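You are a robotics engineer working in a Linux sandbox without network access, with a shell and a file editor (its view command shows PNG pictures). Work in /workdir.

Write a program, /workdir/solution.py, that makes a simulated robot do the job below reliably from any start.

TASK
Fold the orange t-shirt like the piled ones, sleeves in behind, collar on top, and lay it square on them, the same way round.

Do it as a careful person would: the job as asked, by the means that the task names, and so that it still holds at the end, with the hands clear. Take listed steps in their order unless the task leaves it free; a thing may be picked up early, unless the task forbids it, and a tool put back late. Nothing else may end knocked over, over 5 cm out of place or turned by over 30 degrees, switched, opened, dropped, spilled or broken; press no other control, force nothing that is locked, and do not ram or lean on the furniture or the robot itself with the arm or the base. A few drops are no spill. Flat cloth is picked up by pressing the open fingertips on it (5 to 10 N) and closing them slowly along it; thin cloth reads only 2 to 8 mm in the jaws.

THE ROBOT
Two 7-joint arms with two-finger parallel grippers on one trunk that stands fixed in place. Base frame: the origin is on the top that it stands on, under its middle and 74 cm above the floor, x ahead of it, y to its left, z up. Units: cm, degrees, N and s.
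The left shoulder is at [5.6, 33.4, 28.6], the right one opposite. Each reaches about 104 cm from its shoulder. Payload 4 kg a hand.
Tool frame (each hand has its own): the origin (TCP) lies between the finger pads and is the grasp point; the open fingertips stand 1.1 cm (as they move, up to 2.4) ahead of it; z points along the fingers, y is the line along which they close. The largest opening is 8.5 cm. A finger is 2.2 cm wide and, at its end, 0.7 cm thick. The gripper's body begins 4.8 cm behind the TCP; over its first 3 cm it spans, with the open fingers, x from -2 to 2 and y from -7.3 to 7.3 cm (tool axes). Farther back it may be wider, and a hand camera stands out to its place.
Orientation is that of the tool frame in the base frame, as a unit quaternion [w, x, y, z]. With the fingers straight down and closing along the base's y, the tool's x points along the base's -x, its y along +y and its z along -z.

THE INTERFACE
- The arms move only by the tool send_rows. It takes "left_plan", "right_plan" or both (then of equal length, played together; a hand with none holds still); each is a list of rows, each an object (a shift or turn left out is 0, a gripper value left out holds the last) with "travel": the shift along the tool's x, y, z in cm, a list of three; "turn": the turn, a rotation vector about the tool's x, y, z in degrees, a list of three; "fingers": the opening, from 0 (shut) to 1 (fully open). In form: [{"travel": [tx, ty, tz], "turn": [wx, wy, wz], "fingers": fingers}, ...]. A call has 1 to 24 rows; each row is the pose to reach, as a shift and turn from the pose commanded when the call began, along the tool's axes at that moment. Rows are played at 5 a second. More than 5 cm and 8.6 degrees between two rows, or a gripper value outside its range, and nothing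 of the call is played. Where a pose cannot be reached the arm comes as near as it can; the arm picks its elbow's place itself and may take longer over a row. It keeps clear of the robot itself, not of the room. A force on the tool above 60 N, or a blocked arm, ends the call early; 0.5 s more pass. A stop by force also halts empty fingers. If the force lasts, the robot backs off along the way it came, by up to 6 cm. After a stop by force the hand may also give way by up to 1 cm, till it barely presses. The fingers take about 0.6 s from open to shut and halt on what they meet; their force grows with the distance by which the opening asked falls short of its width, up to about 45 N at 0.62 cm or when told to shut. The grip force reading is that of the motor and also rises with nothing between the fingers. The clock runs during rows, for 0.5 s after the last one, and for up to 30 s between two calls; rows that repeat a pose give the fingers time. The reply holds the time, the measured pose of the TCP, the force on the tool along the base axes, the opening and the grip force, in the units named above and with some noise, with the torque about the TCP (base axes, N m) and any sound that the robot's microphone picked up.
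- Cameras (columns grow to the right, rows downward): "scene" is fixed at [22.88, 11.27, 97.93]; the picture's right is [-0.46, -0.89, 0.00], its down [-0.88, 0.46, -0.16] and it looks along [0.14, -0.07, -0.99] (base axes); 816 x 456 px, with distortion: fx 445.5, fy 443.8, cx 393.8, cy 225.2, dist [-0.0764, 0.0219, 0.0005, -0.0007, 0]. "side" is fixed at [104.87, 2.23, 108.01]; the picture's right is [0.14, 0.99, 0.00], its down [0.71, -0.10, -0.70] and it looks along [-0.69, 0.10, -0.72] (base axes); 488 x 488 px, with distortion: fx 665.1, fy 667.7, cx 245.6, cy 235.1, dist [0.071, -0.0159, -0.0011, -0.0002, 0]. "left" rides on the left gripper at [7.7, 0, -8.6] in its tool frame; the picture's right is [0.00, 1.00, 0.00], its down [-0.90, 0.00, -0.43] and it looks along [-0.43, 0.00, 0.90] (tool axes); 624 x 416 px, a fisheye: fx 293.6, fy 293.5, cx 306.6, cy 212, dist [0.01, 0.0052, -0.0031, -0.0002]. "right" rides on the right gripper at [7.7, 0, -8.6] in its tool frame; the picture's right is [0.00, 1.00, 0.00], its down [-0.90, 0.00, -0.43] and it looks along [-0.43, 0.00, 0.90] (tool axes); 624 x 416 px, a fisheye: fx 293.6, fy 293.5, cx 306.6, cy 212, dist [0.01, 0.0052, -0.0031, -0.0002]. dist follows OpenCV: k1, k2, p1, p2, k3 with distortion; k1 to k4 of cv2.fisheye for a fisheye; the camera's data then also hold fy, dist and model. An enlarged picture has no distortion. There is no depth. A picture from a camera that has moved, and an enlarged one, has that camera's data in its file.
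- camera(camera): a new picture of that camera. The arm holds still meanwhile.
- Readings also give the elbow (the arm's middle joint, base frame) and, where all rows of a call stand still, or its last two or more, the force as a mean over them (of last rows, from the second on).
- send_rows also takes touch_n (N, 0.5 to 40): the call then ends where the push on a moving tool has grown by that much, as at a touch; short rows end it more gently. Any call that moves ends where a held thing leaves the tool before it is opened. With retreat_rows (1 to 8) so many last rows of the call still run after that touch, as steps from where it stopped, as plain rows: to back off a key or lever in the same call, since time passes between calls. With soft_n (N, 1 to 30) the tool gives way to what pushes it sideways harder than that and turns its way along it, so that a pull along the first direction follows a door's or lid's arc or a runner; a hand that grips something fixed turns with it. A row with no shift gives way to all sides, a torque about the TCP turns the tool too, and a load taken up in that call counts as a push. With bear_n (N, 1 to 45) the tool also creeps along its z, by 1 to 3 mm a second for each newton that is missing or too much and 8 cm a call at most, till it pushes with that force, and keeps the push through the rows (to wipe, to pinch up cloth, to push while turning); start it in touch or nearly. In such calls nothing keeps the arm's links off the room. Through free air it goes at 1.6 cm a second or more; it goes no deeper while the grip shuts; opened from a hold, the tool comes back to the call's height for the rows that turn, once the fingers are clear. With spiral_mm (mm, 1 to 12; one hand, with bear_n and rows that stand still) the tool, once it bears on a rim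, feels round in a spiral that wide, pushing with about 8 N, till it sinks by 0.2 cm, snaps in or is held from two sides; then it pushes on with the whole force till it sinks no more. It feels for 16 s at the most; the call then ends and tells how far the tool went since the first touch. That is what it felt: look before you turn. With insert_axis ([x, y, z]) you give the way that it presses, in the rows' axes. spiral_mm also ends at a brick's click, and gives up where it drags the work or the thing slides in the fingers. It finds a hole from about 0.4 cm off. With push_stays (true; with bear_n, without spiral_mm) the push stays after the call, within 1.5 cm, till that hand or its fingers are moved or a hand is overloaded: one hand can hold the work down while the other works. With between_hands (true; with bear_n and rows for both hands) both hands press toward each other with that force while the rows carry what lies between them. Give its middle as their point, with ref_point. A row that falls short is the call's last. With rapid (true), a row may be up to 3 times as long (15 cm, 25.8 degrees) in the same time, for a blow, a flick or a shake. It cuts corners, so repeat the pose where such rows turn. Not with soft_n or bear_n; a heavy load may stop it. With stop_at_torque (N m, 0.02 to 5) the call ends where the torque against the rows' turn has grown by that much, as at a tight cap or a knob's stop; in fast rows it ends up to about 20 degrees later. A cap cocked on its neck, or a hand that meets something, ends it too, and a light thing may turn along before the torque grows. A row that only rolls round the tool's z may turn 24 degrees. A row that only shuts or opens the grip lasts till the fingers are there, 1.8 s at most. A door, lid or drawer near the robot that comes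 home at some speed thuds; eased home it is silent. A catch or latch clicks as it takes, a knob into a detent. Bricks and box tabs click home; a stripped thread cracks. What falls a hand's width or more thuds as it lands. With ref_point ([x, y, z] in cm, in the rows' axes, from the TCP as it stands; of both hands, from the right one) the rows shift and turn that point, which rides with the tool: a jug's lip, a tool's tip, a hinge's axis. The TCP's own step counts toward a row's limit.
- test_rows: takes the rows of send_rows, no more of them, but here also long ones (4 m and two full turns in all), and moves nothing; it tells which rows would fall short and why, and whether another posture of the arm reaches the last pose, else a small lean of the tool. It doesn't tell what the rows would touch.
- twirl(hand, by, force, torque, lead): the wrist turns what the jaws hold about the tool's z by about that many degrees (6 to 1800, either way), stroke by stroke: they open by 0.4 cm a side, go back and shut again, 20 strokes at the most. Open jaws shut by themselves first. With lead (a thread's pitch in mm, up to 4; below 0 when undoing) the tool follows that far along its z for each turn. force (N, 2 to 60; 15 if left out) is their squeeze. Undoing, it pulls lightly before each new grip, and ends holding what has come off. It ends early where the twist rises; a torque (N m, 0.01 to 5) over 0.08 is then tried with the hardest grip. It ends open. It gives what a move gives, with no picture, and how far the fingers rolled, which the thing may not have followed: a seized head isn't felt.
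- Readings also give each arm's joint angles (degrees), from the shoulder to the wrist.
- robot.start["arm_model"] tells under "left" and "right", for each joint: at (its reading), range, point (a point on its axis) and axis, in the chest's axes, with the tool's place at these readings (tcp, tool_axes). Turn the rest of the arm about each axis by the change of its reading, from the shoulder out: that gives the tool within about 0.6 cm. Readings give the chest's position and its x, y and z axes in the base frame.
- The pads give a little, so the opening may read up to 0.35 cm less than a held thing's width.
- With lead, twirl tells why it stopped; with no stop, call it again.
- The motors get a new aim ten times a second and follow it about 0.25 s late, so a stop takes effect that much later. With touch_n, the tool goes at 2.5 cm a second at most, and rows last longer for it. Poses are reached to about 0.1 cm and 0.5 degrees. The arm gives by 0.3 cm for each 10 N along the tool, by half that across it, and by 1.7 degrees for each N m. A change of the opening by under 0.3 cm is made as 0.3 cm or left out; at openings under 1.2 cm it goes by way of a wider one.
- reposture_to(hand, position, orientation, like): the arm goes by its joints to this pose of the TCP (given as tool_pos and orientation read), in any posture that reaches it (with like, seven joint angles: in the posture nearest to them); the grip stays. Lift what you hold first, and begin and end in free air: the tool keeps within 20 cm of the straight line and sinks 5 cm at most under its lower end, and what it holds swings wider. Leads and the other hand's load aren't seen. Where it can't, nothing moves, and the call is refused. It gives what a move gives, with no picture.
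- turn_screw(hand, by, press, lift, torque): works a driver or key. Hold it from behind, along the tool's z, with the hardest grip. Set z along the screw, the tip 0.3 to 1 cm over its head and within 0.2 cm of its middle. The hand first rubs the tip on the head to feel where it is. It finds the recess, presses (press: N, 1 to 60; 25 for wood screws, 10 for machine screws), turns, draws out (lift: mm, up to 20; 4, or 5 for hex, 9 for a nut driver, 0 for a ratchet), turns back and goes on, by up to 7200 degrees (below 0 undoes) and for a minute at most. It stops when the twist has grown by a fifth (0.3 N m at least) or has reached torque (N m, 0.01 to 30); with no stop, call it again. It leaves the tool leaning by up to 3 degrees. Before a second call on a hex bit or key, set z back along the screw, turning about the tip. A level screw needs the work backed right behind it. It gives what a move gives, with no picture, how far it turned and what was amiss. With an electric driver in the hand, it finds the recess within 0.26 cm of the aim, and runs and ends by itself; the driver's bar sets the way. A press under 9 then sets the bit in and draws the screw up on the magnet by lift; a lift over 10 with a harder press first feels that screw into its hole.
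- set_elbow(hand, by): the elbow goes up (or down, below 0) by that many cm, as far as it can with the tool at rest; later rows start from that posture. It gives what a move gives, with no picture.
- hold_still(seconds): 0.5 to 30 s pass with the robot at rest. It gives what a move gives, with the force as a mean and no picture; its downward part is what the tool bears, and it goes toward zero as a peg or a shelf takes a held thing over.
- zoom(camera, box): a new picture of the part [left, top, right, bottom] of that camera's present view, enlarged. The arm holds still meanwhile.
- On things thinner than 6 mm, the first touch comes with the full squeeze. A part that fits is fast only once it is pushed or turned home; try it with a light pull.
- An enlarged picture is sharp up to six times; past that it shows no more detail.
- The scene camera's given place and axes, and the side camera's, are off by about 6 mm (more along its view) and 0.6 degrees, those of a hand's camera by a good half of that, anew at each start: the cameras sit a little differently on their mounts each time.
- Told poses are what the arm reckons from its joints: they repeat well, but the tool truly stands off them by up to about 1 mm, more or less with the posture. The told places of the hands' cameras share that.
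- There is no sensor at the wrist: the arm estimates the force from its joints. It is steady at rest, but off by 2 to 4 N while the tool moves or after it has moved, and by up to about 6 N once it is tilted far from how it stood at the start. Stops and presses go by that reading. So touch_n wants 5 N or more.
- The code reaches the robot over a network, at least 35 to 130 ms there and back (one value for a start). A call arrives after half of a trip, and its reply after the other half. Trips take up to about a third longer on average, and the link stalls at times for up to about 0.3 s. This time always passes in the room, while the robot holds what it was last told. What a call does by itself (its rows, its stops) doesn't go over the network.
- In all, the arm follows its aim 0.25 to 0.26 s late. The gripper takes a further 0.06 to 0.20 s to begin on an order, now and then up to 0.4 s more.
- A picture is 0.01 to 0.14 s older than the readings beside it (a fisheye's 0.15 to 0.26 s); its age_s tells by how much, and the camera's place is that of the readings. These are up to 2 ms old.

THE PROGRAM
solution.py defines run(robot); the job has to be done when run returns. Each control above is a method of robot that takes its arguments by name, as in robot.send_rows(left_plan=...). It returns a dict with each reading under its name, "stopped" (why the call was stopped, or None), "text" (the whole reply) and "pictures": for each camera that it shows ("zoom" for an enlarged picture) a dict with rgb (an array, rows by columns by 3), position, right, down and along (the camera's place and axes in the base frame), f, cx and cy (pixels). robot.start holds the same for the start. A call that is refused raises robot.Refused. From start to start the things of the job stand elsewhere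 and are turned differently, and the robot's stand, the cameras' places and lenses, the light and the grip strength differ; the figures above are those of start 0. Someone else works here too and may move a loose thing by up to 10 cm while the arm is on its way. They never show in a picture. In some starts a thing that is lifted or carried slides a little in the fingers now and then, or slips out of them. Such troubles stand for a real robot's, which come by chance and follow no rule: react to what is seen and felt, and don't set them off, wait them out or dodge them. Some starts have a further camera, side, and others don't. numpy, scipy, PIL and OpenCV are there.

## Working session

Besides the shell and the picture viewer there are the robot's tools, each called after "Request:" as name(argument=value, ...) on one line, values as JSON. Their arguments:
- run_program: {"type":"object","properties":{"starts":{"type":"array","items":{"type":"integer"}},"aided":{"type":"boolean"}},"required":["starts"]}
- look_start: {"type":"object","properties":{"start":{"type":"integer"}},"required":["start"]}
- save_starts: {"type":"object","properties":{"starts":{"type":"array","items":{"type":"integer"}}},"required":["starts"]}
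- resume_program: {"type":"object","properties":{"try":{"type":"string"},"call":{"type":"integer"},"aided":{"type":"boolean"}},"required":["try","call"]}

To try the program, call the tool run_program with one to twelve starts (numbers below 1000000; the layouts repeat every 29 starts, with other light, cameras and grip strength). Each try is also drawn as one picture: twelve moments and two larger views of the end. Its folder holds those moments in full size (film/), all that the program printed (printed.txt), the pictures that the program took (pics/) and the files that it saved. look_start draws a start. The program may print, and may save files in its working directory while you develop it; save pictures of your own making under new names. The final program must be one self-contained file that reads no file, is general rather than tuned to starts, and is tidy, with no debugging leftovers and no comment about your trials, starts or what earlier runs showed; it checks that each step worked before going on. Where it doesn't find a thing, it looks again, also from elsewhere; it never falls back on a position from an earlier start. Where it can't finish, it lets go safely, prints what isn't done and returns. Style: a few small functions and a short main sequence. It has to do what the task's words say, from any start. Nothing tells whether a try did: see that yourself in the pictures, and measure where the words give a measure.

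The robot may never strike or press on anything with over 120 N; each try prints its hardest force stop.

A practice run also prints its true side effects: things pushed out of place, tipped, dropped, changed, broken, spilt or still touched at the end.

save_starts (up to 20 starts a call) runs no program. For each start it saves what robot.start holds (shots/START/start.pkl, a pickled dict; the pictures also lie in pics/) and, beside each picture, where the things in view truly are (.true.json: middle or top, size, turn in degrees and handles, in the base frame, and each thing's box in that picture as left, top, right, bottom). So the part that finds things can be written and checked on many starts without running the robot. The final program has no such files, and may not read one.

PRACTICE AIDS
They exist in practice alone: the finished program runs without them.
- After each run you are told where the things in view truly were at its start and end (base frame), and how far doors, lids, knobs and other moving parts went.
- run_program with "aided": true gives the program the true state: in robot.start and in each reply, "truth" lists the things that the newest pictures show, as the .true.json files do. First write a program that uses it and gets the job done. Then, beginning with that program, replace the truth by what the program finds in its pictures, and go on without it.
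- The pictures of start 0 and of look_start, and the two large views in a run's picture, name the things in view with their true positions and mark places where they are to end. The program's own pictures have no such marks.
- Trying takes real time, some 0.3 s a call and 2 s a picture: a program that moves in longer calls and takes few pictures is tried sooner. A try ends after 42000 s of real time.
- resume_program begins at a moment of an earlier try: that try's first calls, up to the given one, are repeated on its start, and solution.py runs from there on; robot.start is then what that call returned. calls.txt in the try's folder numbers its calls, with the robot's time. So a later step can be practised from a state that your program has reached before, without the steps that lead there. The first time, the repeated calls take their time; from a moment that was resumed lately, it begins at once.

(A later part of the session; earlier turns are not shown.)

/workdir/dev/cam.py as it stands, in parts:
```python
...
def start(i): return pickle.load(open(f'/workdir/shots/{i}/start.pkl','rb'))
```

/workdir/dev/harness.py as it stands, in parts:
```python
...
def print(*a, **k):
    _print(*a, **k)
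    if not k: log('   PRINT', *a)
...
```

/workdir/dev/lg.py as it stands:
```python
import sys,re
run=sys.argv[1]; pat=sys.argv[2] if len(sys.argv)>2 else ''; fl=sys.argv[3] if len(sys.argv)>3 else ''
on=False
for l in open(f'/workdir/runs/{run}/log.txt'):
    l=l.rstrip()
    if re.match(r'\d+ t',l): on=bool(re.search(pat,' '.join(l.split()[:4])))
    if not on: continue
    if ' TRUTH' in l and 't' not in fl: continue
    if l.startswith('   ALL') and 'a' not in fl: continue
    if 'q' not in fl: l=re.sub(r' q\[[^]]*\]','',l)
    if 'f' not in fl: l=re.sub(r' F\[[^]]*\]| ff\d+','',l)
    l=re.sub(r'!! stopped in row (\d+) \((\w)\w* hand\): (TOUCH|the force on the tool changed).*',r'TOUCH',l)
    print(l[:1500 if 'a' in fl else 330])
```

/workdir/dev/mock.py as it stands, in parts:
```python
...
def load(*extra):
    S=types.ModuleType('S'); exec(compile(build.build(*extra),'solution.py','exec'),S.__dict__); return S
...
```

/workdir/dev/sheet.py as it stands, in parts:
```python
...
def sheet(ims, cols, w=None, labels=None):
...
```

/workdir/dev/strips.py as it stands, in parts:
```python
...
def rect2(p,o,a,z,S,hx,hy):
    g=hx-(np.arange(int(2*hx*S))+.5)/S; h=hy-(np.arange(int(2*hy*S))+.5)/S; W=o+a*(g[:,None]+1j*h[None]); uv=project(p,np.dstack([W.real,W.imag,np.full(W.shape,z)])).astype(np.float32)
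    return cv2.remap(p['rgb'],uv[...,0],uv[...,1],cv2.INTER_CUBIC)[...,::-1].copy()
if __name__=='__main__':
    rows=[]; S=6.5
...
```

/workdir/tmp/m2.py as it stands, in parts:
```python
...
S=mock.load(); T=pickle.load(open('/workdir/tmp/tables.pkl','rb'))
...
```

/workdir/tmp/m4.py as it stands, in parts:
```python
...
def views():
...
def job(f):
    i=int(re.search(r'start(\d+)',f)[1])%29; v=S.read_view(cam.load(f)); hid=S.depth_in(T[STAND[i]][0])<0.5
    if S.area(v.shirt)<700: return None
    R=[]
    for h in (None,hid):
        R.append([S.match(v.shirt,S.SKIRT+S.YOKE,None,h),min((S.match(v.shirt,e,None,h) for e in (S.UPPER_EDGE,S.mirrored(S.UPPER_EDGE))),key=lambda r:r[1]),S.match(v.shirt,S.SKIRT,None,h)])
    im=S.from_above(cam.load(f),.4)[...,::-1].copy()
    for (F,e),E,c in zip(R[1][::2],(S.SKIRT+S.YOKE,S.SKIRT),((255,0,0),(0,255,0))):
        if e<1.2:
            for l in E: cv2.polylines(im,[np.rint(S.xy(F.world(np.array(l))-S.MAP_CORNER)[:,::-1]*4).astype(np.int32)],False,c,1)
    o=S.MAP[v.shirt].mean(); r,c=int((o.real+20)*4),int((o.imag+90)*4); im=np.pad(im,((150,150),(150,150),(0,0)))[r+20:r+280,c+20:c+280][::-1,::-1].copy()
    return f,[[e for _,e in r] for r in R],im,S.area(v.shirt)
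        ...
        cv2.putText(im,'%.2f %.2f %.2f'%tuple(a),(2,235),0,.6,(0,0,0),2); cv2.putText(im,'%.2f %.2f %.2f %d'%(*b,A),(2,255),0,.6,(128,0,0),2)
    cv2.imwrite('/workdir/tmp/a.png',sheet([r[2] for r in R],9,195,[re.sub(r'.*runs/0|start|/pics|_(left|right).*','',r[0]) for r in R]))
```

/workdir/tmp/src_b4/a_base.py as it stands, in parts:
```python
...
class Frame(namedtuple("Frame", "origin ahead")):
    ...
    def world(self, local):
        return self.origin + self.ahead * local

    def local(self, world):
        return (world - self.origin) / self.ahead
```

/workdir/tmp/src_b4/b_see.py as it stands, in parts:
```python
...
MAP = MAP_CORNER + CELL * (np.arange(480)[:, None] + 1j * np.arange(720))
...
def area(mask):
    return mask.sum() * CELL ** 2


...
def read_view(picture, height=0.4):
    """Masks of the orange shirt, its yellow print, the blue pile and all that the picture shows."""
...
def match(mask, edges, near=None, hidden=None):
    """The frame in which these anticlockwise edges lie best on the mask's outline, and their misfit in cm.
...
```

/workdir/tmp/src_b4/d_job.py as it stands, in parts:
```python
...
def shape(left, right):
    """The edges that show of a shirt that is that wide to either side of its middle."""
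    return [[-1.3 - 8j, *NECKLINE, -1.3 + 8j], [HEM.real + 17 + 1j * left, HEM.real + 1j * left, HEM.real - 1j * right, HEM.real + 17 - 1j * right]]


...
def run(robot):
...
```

View /workdir/tmp/b.png

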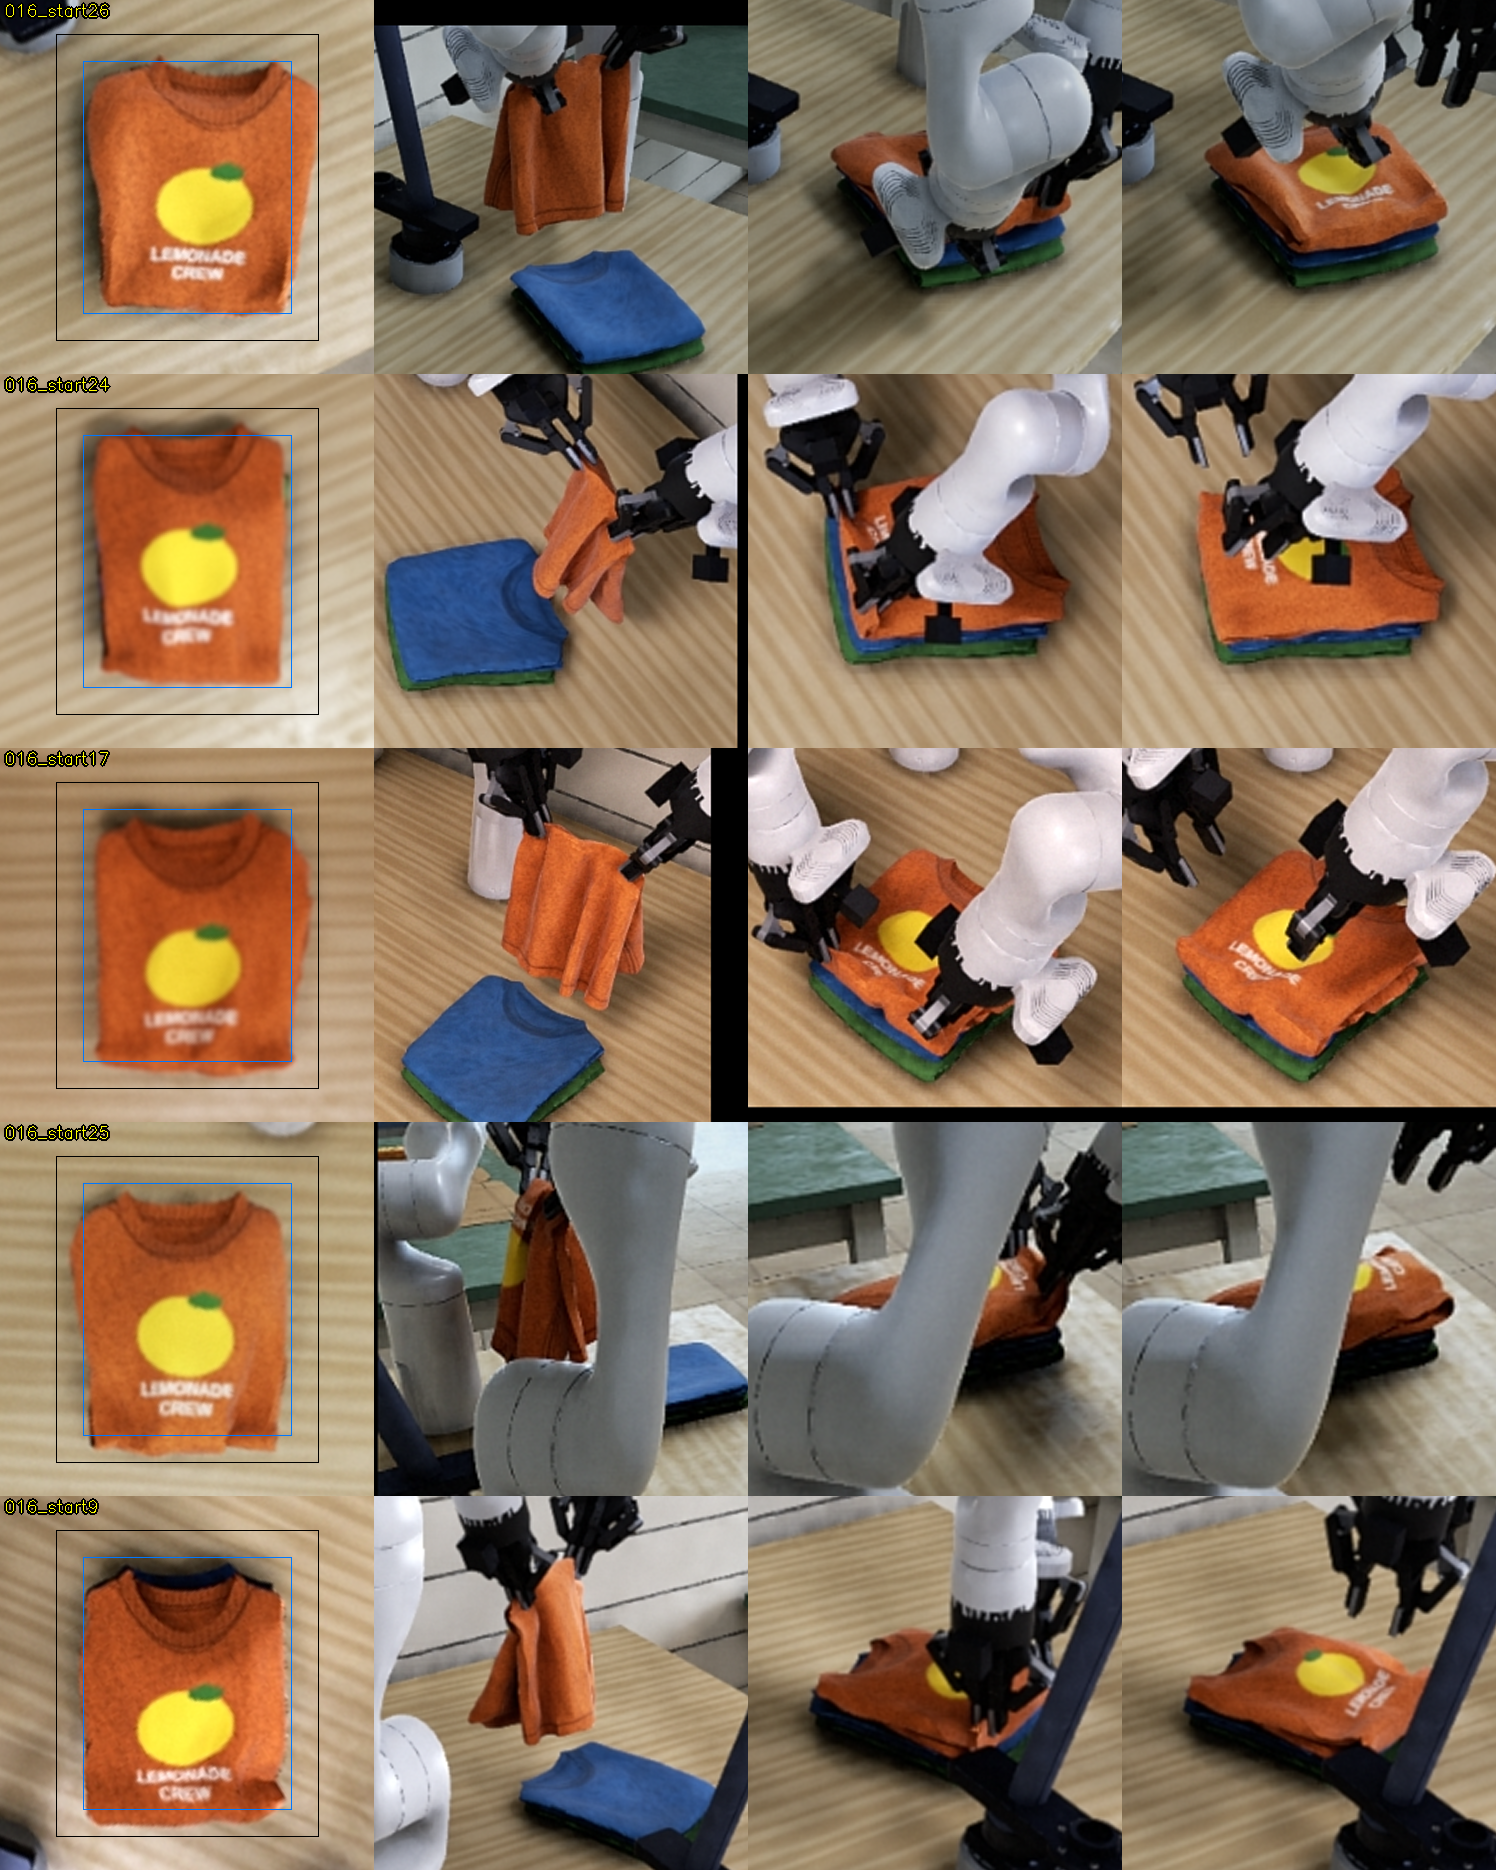

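View /workdir/tmp/a.png

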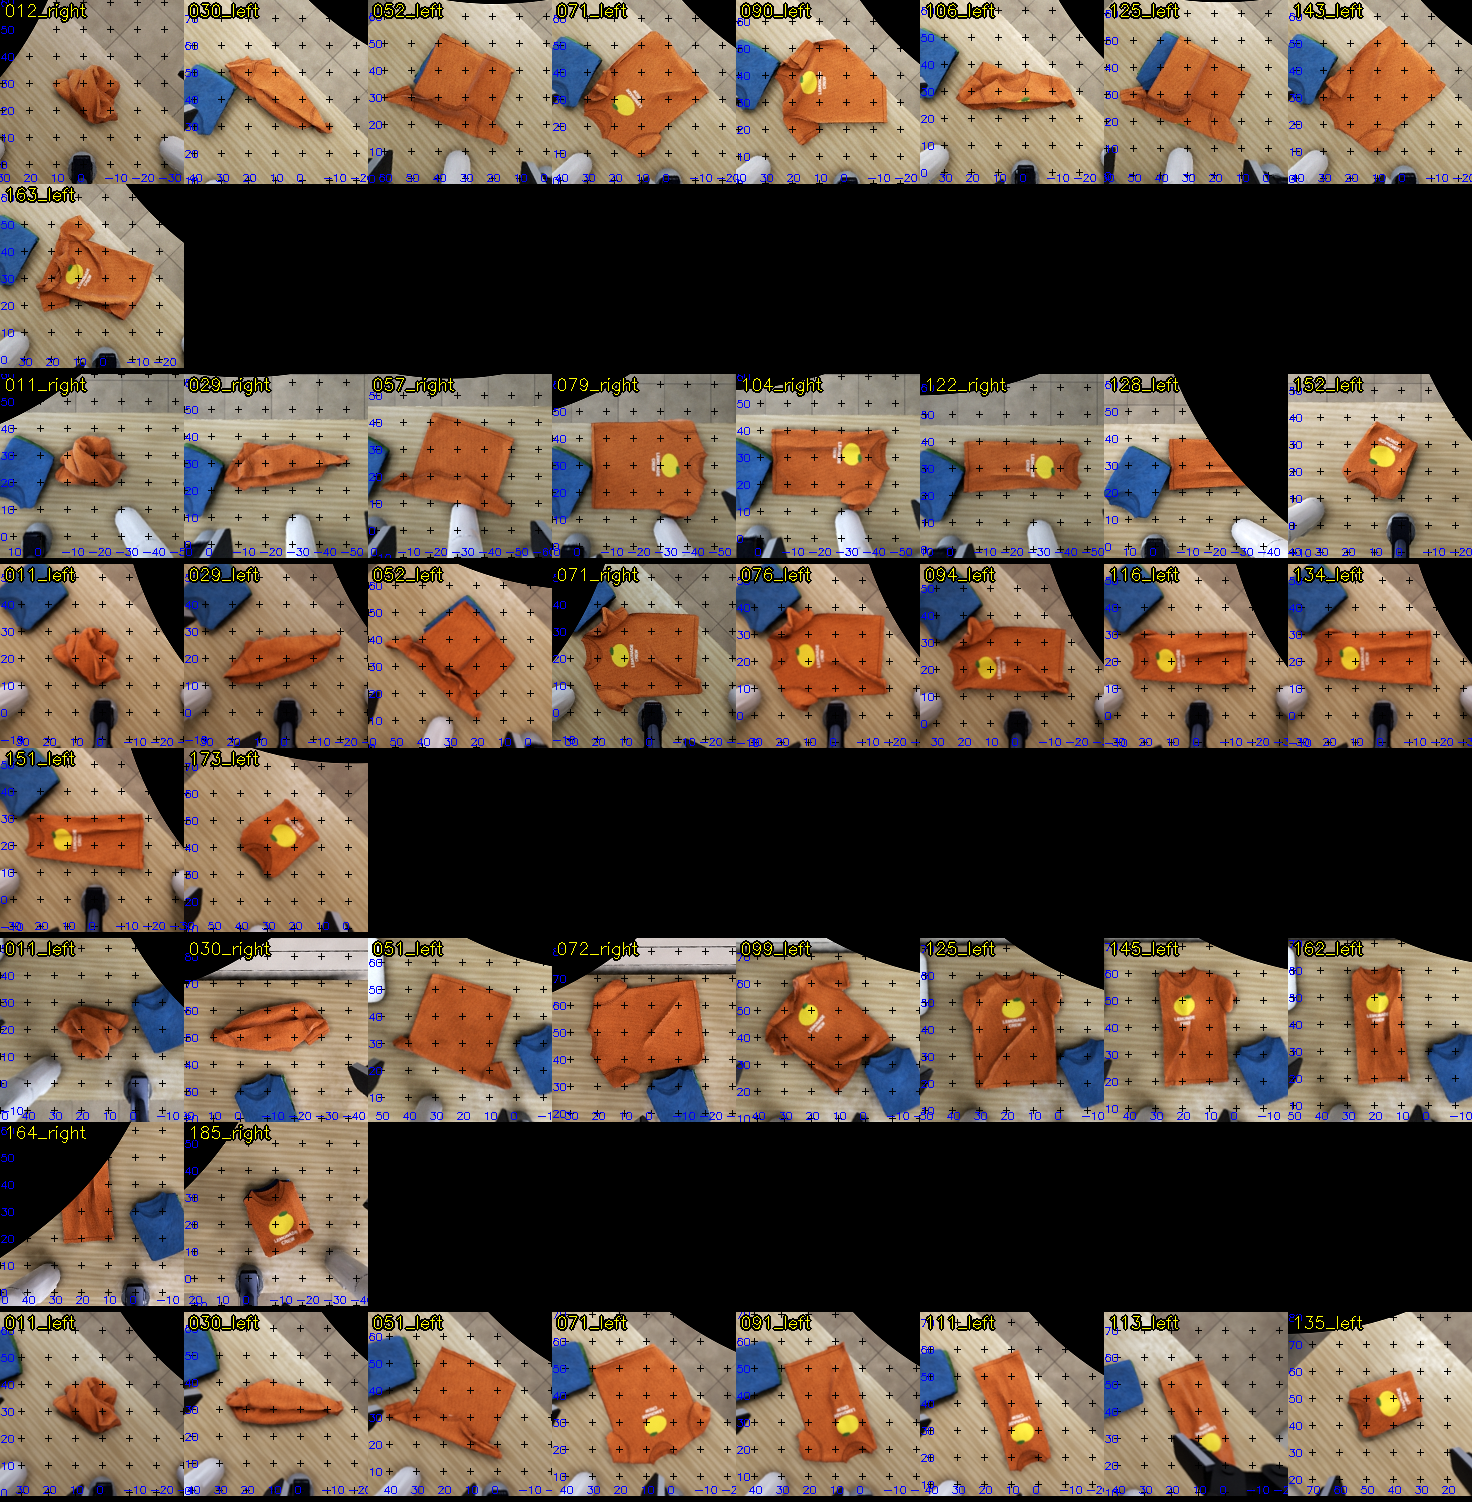

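```bash
cd /workdir; cat tmp/t10.py; python3 dev/lg.py 016_start13 'spread' | sed -n '14,30p;44,60p' | cut -c1-200; python3 dev/lg.py 016_start9 'spread' | sed -n '14,34p' | cut -c1-200; ls runs/016_start13/pics/*.png | sed 's/.*\///' | tr '\n' ' '; ls runs/016_start9/pics/*.png | sed 's/.*\///' | tr '\n' ' '
```

```text
import sys; sys.path.insert(0,'/workdir/dev')
from fin import *
ims=[];labs=[]
for run in sys.argv[1:]:
    o,a=pile_of(run); F=sorted(glob.glob(f'/workdir/runs/{run}/pics/*.png'))
    for cam_ in ('scene','side'):
        G=[f for f in F if cam_ in f and not os.path.basename(f).startswith('000')]
        if cam_=='scene': G=G[:-1]
        for f,c in zip(G[-3:],([o.real+13*a.real,o.imag+13*a.imag,18],[o.real,o.imag,6],[o.real,o.imag,6])): ims.append(crop(load(f),c,22,250)); labs.append(os.path.basename(f))
    while len(ims)%6: ims.append(ims[0]*0); labs.append('')
cv2.imwrite('/workdir/tmp/a.png',sheet(ims,6,None,labs))
66 t136.1 w2211 spread/hang/carry  | l [11.4,-14.4,38.1,-19.8,-8.6,-5.4] w0.24 | r [36.5,-23.7,37.9,-74.9,-5.1,8.7] w0.43
69 t140.7 w2396 lay_flat/spread/carry  | l [25.1,23.1,1.1,-20.1,-21.7,0.6] w0.24 | r [50.3,13.8,1,-75.1,0.2,-0.1] w0.43
72 t143.3 w2477 spread/let_go/glide  | l [26.5,26.8,13.1,-20.1,-21.9,0.4] w2.51 | r [51.7,17.5,13,-74.9,4.9,8.8] w2.51
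107 t212.2 w3591 spread/pinch/travel  | l [47.8,33.4,16.2,66.2,0,0.2] w3.0 | r [37.2,8.9,12,66.4,0.2,-0] w3.05
110 t213.9 w3606 lay_flat/spread/pinch  | l [47.7,33.3,5.5,66.1,0.1,0.1] w3.0 | r [37,8.8,1.3,66.3,0,0] w3.05
111 t215.4 w3629 spread/pinch/press_and_close  | l [47.7,33.3,4.3,66.1,0.1,0.1] w3.0 TOUCH
112 t216.9 w3691 spread/pinch/press_and_close  | r [37,8.8,0.2,66.3,0.1,0.1] w3.05 TOUCH
113 t219.0 w3786 spread/pinch/press_and_close  | l [46.6,33.8,4.3,66,0.3,0] w0.27 | r [35.8,9.4,0.3,66.4,0.1,0.1] w0.32
114 t223.0 w3926 spread/hang/carry  | l [27.2,37.5,41,40,-9,5.3] w0.27 | r [6.6,20.3,41,39.8,-10.8,19.1] w0.32
117 t227.6 w4043 lay_flat/spread/carry  | l [54.9,4.4,1.2,40.2,0.1,0] w0.27 | r [34.2,-12.7,0.9,40.2,-8.9,5] w0.32
120 t230.8 w4084 spread/let_go/glide  | l [57.4,1.4,13.1,40.2,0.2,-0.2] w2.48 | r [36.7,-15.7,13,40.2,-8.8,5] w2.51
124 t243.2 w4127 spread/pinch/travel  | l [30.9,27.4,12.3,-85,-1.6,16.3] w3.05 | r [12,12.8,12.1,39.9,0,0] w2.97
127 t245.8 w4170 lay_flat/spread/pinch  | l [30.9,27.6,1.7,-84.7,-1.6,16.9] w3.05 | r [11.8,12.7,1.3,40.3,0,0] w2.97
128 t247.3 w4202 spread/pinch/press_and_close  | l [31,27.6,0.6,-84.7,-1.4,17] w3.05 TOUCH
129 t248.7 w4232 spread/pinch/press_and_close  | r [11.8,12.8,0.2,40.3,0,-0.1] w3.0 TOUCH
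130 t250.3 w4277 spread/pinch/press_and_close  | l [31.7,27.5,0.6,-84.7,-1.4,17] w0.32 | r [12.8,11.8,0.3,40.5,0,-0.1] w0.32
131 t254.5 w4390 spread/hang/carry  | l [29.2,14,40.9,-45,4.9,8.9] w0.32 | r [24.8,-10.5,40.9,79.8,0.2,0.1] w0.32
69 t138.6 w2187 spread/hang/carry  | l [50.4,14,41,-104.4,8.6,-5.1] w0.33 | r [34.7,-5.7,40.8,50.9,5.2,8.8] w0.36
70 t141.8 w2292 spread/hang/carry  | l [17.7,4.5,37.8,-14.6,10.2,-0] w0.29 | r [36.9,-11.6,38,140,4.7,8.7] w0.36
74 t148.0 w2526 lay_flat/spread/carry  | l [43.5,35.3,1.2,-15.2,0.1,0.1] w0.29 | r [62.4,19.1,0.8,140.1,10.8,18.6] w0.36
77 t150.7 w2581 spread/let_go/glide  | l [46,38.3,13.2,-15.2,0.1,0.1] w2.48 | r [65,22.1,12.9,140.1,21,18.9] w2.48
86 t172.4 w2657 spread/pinch/travel  | l [21.6,11.4,12.2,-45.8,-6.4,7] w2.96 | r [39.8,-7.7,12.1,134.7,-3.1,3] w2.96
89 t174.1 w2669 lay_flat/spread/pinch  | l [21.5,11.3,1.4,-45.7,-7.2,7.1] w2.96 | r [40,-7.6,1.4,134.1,-3.2,3.1] w2.96
90 t175.5 w2695 spread/pinch/press_and_close  | l [21.5,11.3,0.4,-45.8,-6.9,7.2] w2.96 TOUCH
91 t176.9 w2720 spread/pinch/press_and_close  | r [40,-7.7,0.2,134.1,-2.9,3.1] w2.96 TOUCH
92 t179.0 w2775 spread/pinch/press_and_close  | l [22.5,12.1,0.4,-45.8,-6.8,7.1] w0.36 | r [40.9,-6.7,0.2,133.9,-2.7,3.3] w0.29
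93 t184.3 w2912 spread/hang/carry  | l [65,30.8,40.9,-90.1,21.8,-0.3] w0.36 | r [65.1,4.5,40.7,90.3,30.2,17.4] w0.29
96 t189.4 w3035 lay_flat/spread/carry  | l [22.2,30.9,0.8,-89.8,-22,0.3] w0.33 | r [21.9,4.3,1.2,89.8,-0.2,0.2] w0.29
99 t192.1 w3071 spread/let_go/glide  | l [18.2,30.9,12.8,-89.6,-30.6,5.1] w2.52 | r [17.9,4.3,13.2,89.8,-0.2,0.2] w2.48
000_left.png 000_right.png 000_scene.png 000_side.png 005_left.png 006_right.png 008_left.png 012_right.png 015_left.png 022_scene.png 023_side.png 025_scene.png 026_side.png 030_left.png 032_left.png 034_right.png 041_scene.png 042_side.png 046_scene.png 047_side.png 052_left.png 055_left.png 056_right.png 063_scene.png 064_side.png 066_scene.png 067_side.png 071_left.png 073_left.png 075_right.png 082_scene.png 083_side.png 085_scene.png 086_side.png 090_left.png 092_left.png 099_scene.png 100_side.png 102_scene.png 103_side.png 106_left.png 109_left.png 110_right.png 117_scene.png 118_side.png 121_scene.png 122_side.png 125_left.png 128_left.png 129_right.png 135_scene.png 136_side.png 138_scene.png 139_side.png 143_left.png 146_left.png 147_right.png 155_scene.png 156_side.png 158_scene.png 159_side.png 163_left.png 166_left.png 171_scene.png 172_side.png 174_scene.png 175_side.png 000_left.png 000_right.png 000_scene.png 000_side.png 005_left.png 006_right.png 008_right.png 011_left.png 014_right.png 021_scene.png 022_side.png 025_scene.png 026_side.png 030_right.png 032_left.png 033_right.png 041_scene.png 042_side.png 046_scene.png 047_side.png 051_left.png 054_left.png 055_right.png 063_scene.png 064_side.png 066_scene.png 067_side.png 072_right.png 075_left.png 077_left.png 080_left.png 081_right.png 089_scene.png 090_side.png 093_scene.png 094_side.png 099_left.png 102_left.png 105_left.png 107_left.png 108_right.png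 115_scene.png 116_side.png 118_scene.png 119_side.png 125_left.png 127_left.png 129_left.png 130_right.png 137_scene.png 138_side.png 140_scene.png 141_side.png 145_left.png 148_left.png 149_right.png 155_scene.png 156_side.png 158_scene.png 159_side.png 162_left.png 164_right.png 167_left.png 168_right.png 174_scene.png 175_side.png 177_scene.png 178_side.png 180_scene.png 181_side.png 182_scene.png 185_right.png 187_right.png 189_right.png 
```

```bash
cd /workdir; grep -v "^ " tmp/mock_all.txt | cut -c1-330; grep "^ " tmp/mock_all.txt | tr ' ' '\n' | grep "^[mbpw]:" 
```

```text
1 A GOOD z3.3 L23.8 W19.6 s0.7 e[-0.4,1.3,1.8,-1.1] top0.99 t183 act90 cpu10 wall67 |draw_o 5/1 |open_o 8/0 |spread 37/3 |spread 26/0 ~llook-36 |tuck 2/0 |tuck 2/0 |pile_u 2/7 <The shirt lies folded on the pile.> 
0 A BAD none t421 act220 cpu19 wall182 |draw_o 5/1 |open_o 13/4 |spread 60/6 |spread 43/0 |spread 58/5 |spread 45/0 |tuck 3/0 ~llook34 |tuck 2/0 |pile_u 2/13 ~rlook137 <Folding again: something sticks out> |spread 38/0 |draw_o 4/1 ~llook56 |open_o 10/1 |draw_o 7/1 |open_o 11/2 |draw_o 5/1 |open_o 10/1 <TMAX> 
2 B BAD z-2.0 L36.1 W41.9 s14.1 e[3.8,9.4,45.0,-22.0] top0.63 t424 act199 cpu20 wall155 |draw_o 2/1 |open_o 13/0 |spread 46/9 ~rlook-76 |spread 55/2 |tuck 1/0 |tuck 3/0 ~rlook-52 |pile_u 3/2 ~lhang-69 ~llook78 <Folding again: something sticks out> |spread 44/0 ~llook38 |spread 46/0 ~rlook-37 |spread 31/0 ~llook-41 |spread 37/0 ~
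3 A GOOD z4.5 L23.2 W19.2 s1.0 e[-0.9,1.1,0.9,-0.6] top0.97 t169 act79 cpu8 wall59 |draw_o 3/1 |open_o 4/0 ~llook-56 |spread 34/0 ~rlook39 |tuck 4/0 |tuck 1/0 |pile_u 1/1 ~rlook-115 <The shirt lies folded on the pile.> 
4 B GOOD z4.7 L24.3 W19.3 s0.9 e[-0.9,2.3,0.1,0.3] top1.00 t174 act79 cpu9 wall60 |draw_o 3/1 |open_o 12/0 |spread 58/3 ~llook41 |tuck 1/0 |tuck 3/0 ~llook-40 |pile_u 3/1 ~rlook48 <The shirt lies folded on the pile.> 
6 B GOOD z3.8 L23.8 W17.6 s0.6 e[-1.1,2.0,-0.6,-0.6] top0.99 t194 act98 cpu11 wall70 |draw_o 2/1 |open_o 12/0 |spread 38/7 ~rlook-47 |spread 36/0 |tuck 1/0 |tuck 2/0 |pile_u 2/1 ~llook91 <The shirt lies folded on the pile.> 
5 B BAD z-1.7 L44.0 W41.0 s12.3 e[18.4,2.7,45.7,-23.6] top0.49 t420 act205 cpu20 wall140 |draw_o 2/1 |open_o 13/0 |spread 52/17 ~rlook-57 |spread 24/0 |tuck 0/0 |tuck 2/0 |pile_u 2/3 ~llook91 <Folding again: something sticks out> |spread 28/1 |spread 22/0 |spread 24/0 |tuck 0/0 |tuck 2/0 ~llook-39 |pile_u 2/3 ~llook92 <Folding a
7 A BAD z3.7 L24.0 W19.5 s0.8 e[-0.9,2.0,-1.1,1.8] top1.00 t176 act80 cpu8 wall52 |draw_o 3/1 |open_o 13/0 ~rlook33 |spread 49/3 ~llook-56 ~rlook57 |tuck 8/2 |tuck 1/0 |pile_u 1/6 <The shirt lies folded on the pile.> 
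8 A BAD z-1.4 L40.5 W38.7 s15.3 e[-2.1,19.6,42.4,-22.6] top0.36 t420 act212 cpu17 wall151 |draw_o 4/1 |open_o 7/0 |spread 44/5 ~rlook48 |tuck 4/0 |tuck 2/0 |pile_u 2/3 ~rlook-112 <Folding again: its edges are off those of the pile> |spread 41/4 ~llook-34 |spread 49/5 ~rhang-85 ~rlook40 |spread 21/0 |tuck 2/0 |tuck 1/0 |pile_u 1/
9 C BAD z-1.6 L30.0 W37.3 s18.0 e[23.9,-16.7,0.5,17.9] top0.22 t422 act219 cpu19 wall150 |draw_o 1/1 |open_o 2/0 ~rlook39 |spread 47/1 ~llook-44 |spread 28/0 |spread 29/2 |tuck 4/0 |tuck 2/0 |pile_u 2/6 ~rlook-48 <Folding again: something sticks out> |spread 31/0 ~llook-37 |draw_o 2/1 |open_o 2/0 ~rlook46 |draw_o 2/1 |open_o 2/0
10 A BAD z3.7 L24.0 W19.6 s0.9 e[-1.7,2.8,-0.3,1.1] top0.98 t383 act193 cpu17 wall148 |draw_o 2/1 |open_o 4/0 |draw_o 4/1 ~llook-36 |open_o 4/0 |spread 20/0 ~llook-33 ~rlook55 |tuck 3/0 |tuck 1/0 |pile_u 1/2 ~rlook-117 <Folding again: something sticks out> |spread 41/0 |spread 35/0 ~rlook40 |spread 22/0 |tuck 3/0 |tuck 1/0 |pile
11 A BAD z-1.9 L42.4 W34.9 s9.5 e[-11.6,31.1,38.9,-22.9] top0.63 t420 act206 cpu17 wall148 |draw_o 3/1 |open_o 6/0 ~llook-50 |spread 37/0 ~rlook44 |tuck 4/0 |tuck 1/0 |pile_u 1/3 ~rhang-63 ~rlook53 <Folding again: it is not square> |spread 46/1 |draw_o 2/1 |open_o 6/0 |draw_o 7/1 |open_o 5/0 |spread 26/0 ~rlook44 |spread 37/0 ~r
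12 C GOOD z4.8 L23.9 W19.6 s1.0 e[-1.1,2.1,0.3,0.4] top0.96 t202 act89 cpu10 wall62 ~llook-38 |draw_o 2/1 ~llook41 |open_o 1/0 |spread 39/0 |spread 22/1 ~lhang-63 |tuck 0/0 |tuck 0/0 ~llook44 |pile_u 0/5 <The shirt lies folded on the pile.> 
13 A GOOD z2.9 L23.9 W17.5 s0.8 e[-1.5,2.5,-1.3,-0.1] top1.00 t291 act136 cpu11 wall91 |draw_o 3/1 |open_o 11/0 |spread 39/4 |spread 26/0 ~llook56 |draw_o 8/1 ~rhang-62 ~rlook50 |open_o 14/0 |spread 27/0 |tuck 1/0 |tuck 1/0 ~llook57 |pile_u 1/2 ~rlook34 <The shirt lies folded on the pile.> 
14 A GOOD z3.7 L24.0 W18.6 s0.8 e[-0.9,1.9,-0.2,-0.1] top0.99 t318 act155 cpu14 wall113 |draw_o 2/1 |open_o 9/0 |spread 22/0 ~rlook44 |tuck 3/0 |tuck 2/0 |pile_u 2/7 <Folding again: its edges are off those of the pile> |spread 33/1 |spread 23/0 |spread 35/5 ~rhang-61 ~rlook40 |tuck 3/1 |tuck 2/0 |pile_u 2/6 <The shirt lies folde
16 A BAD z6.3 L23.4 W20.1 s0.8 e[-1.3,1.8,-1.2,2.4] top0.99 t174 act79 cpu9 wall58 |draw_o 4/1 |open_o 13/0 |spread 50/7 ~rlook37 |tuck 3/0 ~llook-33 |tuck 2/0 |pile_u 2/10 <The shirt lies folded on the pile.> 
15 B BAD z-1.7 L42.3 W22.5 s3.8 e[-4.0,23.4,27.9,-24.3] top0.60 t420 act216 cpu17 wall143 |draw_o 2/1 |open_o 12/0 |spread 75/9 |spread 75/11 ~rhang-107 ~rlook38 |tuck 2/0 |tuck 0/0 |pile_u 0/15 ~llook-35 ~rlook51 <Folding again: its edges are off those of the pile> |spread 55/1 ~llook-133 |draw_o 6/1 |open_o 14/0 |draw_o 6/1 ~r
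17 A BAD z-2.6 L44.2 W45.9 s16.2 e[2.9,18.4,45.9,-18.9] top0.43 t421 act201 cpu16 wall129 |draw_o 6/1 |open_o 11/4 ~rlook37 |spread 41/1 ~llook-62 |spread 59/2 ~rlook38 |tuck 14/4 ~rlook-34 |tuck 1/0 |tuck 8/1 |tuck 1/0 ~llook-33 |pile_u 1/2 <Folding again: its edges are off those of the pile> |spread 34/0 ~rhang-83 |spread 60/4
18 B BAD z42.5 L13.3 W17.2 s1.5 e[10.9,-20.5,9.2,-10.9] top0.57 t420 act203 cpu19 wall139 |draw_o 2/1 |open_o 12/0 |spread 43/9 ~rlook-81 |spread 34/0 |tuck 1/0 |tuck 3/0 |pile_u 3/0 ~llook63 <Folding again: something sticks out> |spread 41/0 ~llook-34 |spread 24/0 ~llook-120 |spread 70/9 ~llook-132 |tuck 3/0 |tuck 1/0 ~llook-43
19 A GOOD z3.8 L23.7 W19.4 s0.8 e[-1.2,2.0,0.8,-0.3] top0.99 t263 act124 cpu10 wall84 |draw_o 4/1 ~llook-35 |open_o 9/0 |draw_o 4/3 ~llook54 |open_o 9/1 |spread 26/0 ~llook-52 |spread 62/20 ~llook57 ~llook-34 |tuck 3/0 |tuck 1/0 ~rlook34 |pile_u 1/1 ~rlook-113 <The shirt lies folded on the pile.> 
21 B GOOD z3.5 L24.0 W17.5 s0.5 e[-1.4,2.5,-0.9,-0.5] top0.99 t179 act81 cpu8 wall62 |draw_o 4/1 |open_o 12/0 |spread 67/4 ~llook39 |tuck 1/0 |tuck 3/0 ~rlook37 ~llook-47 |pile_u 3/1 ~llook55 <The shirt lies folded on the pile.> 
20 B BAD z-2.0 L23.3 W42.2 s15.3 e[-6.1,6.5,44.7,-21.4] top0.63 t420 act211 cpu18 wall152 |draw_o 3/1 |open_o 13/0 ~llook36 |spread 42/6 ~rlook-43 |tuck 1/0 |tuck 3/0 |pile_u 3/3 <Folding again: its edges are off those of the pile> |spread 34/1 ~llook37 |draw_o 2/1 |open_o 13/0 |draw_o 4/1 |open_o 13/0 |spread 33/6 ~rhang-63 |sp
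23 B GOOD z4.2 L24.2 W19.3 s0.7 e[-0.9,2.3,2.2,-1.8] top0.99 t218 act94 cpu10 wall67 |draw_o 2/1 |open_o 12/0 |spread 120/51 ~rhang-73 |spread 72/1 ~llook38 ~rlook34 |tuck 2/0 |tuck 1/0 ~llook-39 |pile_u 1/5 <The shirt lies folded on the pile.> 
22 B GOOD z4.6 L23.4 W19.1 s1.1 e[-1.3,1.8,0.3,-0.2] top0.98 t397 act185 cpu17 wall129 |draw_o 2/1 |open_o 13/0 |spread 47/7 ~rlook-71 |spread 56/2 |spread 39/0 |tuck 1/0 |tuck 3/0 ~rlook-56 ~llook-51 |pile_u 3/1 ~llook101 <Folding again: something sticks out> |spread 46/0 ~llook43 |spread 32/0 |spread 59/3 ~lhang-64 ~llook45 ~r
24 A BAD z-1.7 L38.4 W42.6 s12.1 e[-19.3,34.8,45.1,-21.4] top0.56 t420 act198 cpu17 wall128 |draw_o 3/1 |open_o 4/1 |spread 44/2 ~llook-45 ~rlook45 |tuck 6/1 |tuck 1/0 |pile_u 1/10 <Folding again: its edges are off those of the pile> |spread 48/1 |spread 48/2 ~rlook38 |spread 29/0 |spread 44/2 ~llook-33 ~rlook56 |tuck 4/1 |tuck 
25 B BAD z-2.5 L33.8 W42.5 s15.3 e[3.6,7.2,45.9,-22.3] top0.51 t421 act208 cpu16 wall136 |draw_o 2/1 |open_o 12/0 |draw_o 3/1 ~rlook-43 |open_o 12/0 |draw_o 2/1 |open_o 13/0 |spread 65/18 ~rlook-113 |spread 33/1 |tuck 4/0 |tuck 1/0 ~rlook35 |pile_u 1/2 <Folding again: its edges are off those of the pile> |spread 35/1 ~rlook-34 |
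26 B BAD z-1.1 L46.0 W45.8 s16.4 e[-8.9,31.9,36.2,-9.2] top0.48 t420 act197 cpu15 wall121 |draw_o 2/1 |open_o 12/0 |spread 87/14 ~rlook-42 |spread 74/0 |spread 66/0 |spread 95/0 ~lhang-60 ~llook58 |tuck 0/0 |tuck 2/0 ~llook-64 ~rlook-38 <Setback: the pile is not in full view> |draw_o 2/1 |open_o 12/0 |draw_o 3/1 |open_o 11/0 ~ll
27 B BAD z-0.8 L41.9 W33.0 s6.3 e[8.8,10.2,33.0,-18.9] top0.53 t422 act204 cpu16 wall126 |draw_o 2/1 |open_o 12/0 |spread 49/1 ~rlook-40 |tuck 1/0 |tuck 3/0 |pile_u 3/0 ~lhang-67 ~llook75 <Folding again: something sticks out> |spread 45/0 ~llook57 |spread 34/0 |spread 94/2 ~lpinc-56 ~rlook40 |spread 37/0 |tuck 1/0 |tuck 4/0 ~rlo
28 A BAD z2.7 L25.3 W18.3 s1.5 e[-0.1,2.5,-0.6,-0.0] top0.96 t166 act80 cpu7 wall50 |draw_o 8/1 |open_o 17/0 |spread 36/3 ~rlook50 |tuck 6/1 |tuck 2/0 ~llook-34 |pile_u 2/8 <The shirt lies folded on the pile.> 
m:spread/pinch/travel=0#128
m:spread/hang/carry=0#120
m:pile_u/pinch/travel=0#76
m:pile_u/pinch=0#79
p:spread/hang/carry=0#42r
b:open_o/carry=21#29l
b:open_o/let_go/glide=23#30l
b:look_f/look_a/travel=21#31l
m:spread/pinch/travel=-1#116
p:take_o/spread/carry=2#178r
p:spread/let_go/glide=3#179r
p:look_f/look_a/travel=1#180r
w:spread/hang/carry=70#69left
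m:spread/pinch/travel=1#94
m:take_o/spread/pinch=0#97
m:spread/hang/carry=-1#101
m:tuck/pinch/travel=-1#111
m:tuck_s/tuck/pinch=-1#114
m:tuck/let_go/glide=-1#120
m:spread/pinch/travel=-1#129
p:spread/hang/carry=2#160r
m:pile_u/pinch/travel=-1#136
p:spread/hang/carry=0#188r
```

```bash
cd /workdir; cat > tmp/t12.py <<'E'
import sys,glob; sys.path.insert(0,'/workdir/dev')
import cv2; from sheet import sheet
ims=[];labs=[]
for a in sys.argv[2:]:
    if ':' in a: run,a=a.split(':')
    f=glob.glob(f'/workdir/runs/{run}/pics/{int(a):03d}_*.png')[0]; im=cv2.imread(f); h,w=im.shape[:2]; im=im[:,(w-h)//2:(w+h)//2] if 'scene' not in f else im[:,180:636]
    ims.append(cv2.resize(im,(330,330),interpolation=cv2.INTER_AREA)); labs.append(run[-2:]+' '+f.split('/')[-1][:-4])
cv2.imwrite('/workdir/tmp/a.png',sheet(ims,int(sys.argv[1]),None,labs))
E
python3 tmp/t12.py 5 016_start13:73 75 83 86 90 146 147 156 159 163 016_start9:80 81 90 94 99
```

```text
(no output)
```

View /workdir/tmp/a.png

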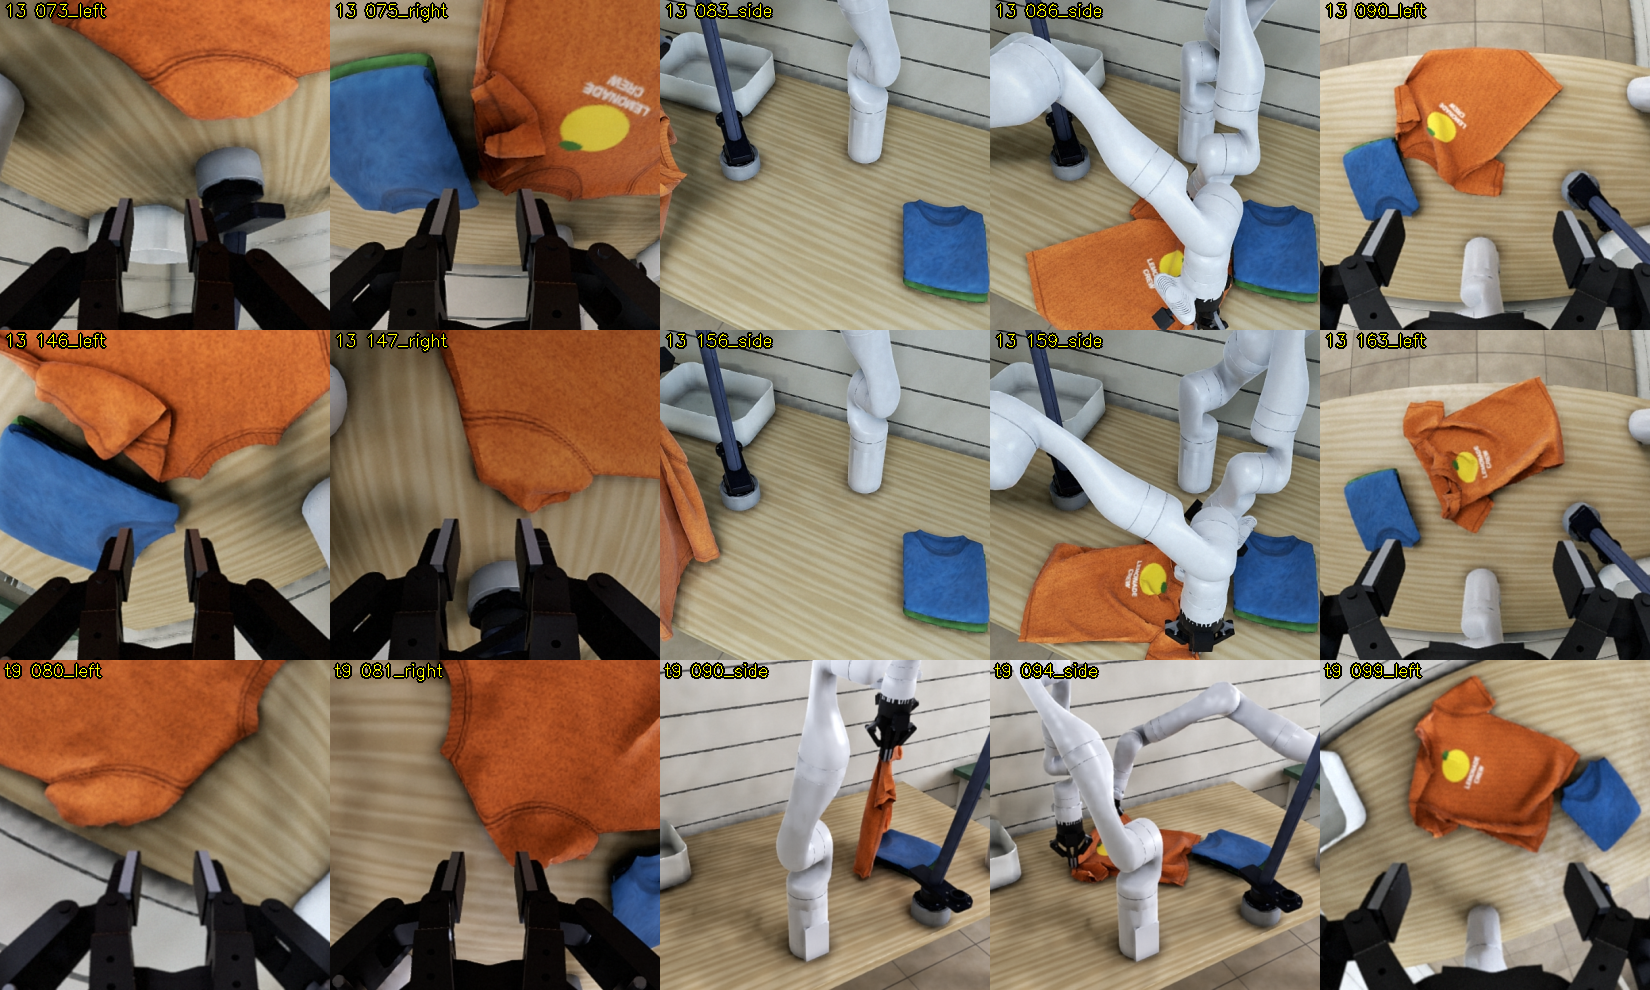

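```bash
cd /workdir; cat > tmp/m6.py <<'E'
import sys; sys.path.insert(0,'/workdir/tmp')
from m4 import *
import strips
def job(f):
    i=int(re.search(r'start(\d+)',f)[1])%29; p=cam.load(f); v=S.read_view(p)
    if S.area(v.shirt)<1000: return None
    F,e=S.match(v.shirt,S.SKIRT+S.YOKE)
    if e>1.0: return None
    L=F.local(S.MAP[v.shirt]); sl=[((s*L.imag>16.3)&(L.real>-22)).sum()/16 for s in (1,-1)]
    im=strips.rect2(p,F.world(-20),F.ahead,.4,4.6,25,27)
    cv2.putText(im,'%.2f s%d %d a%d'%(e,*sl,S.area(v.shirt)),(2,224),0,.5,(0,0,0),2)
    return f,min(sl),im
if __name__=='__main__':
    V=views()
    if len(sys.argv)>1: V=[f for f in V if re.search(sys.argv[1],f)]
    with Pool(2) as p: R=[r for r in p.map(job,V,1) if r]
    R.sort(key=lambda r:r[1]); print(len(R))
    cv2.imwrite('/workdir/tmp/a.png',sheet([r[2] for r in R],7,None,[re.sub(r'.*runs/0|start|/pics|_(left|right).*','',r[0]) for r in R]))
E
python3 tmp/m6.py
```

```text
31
```

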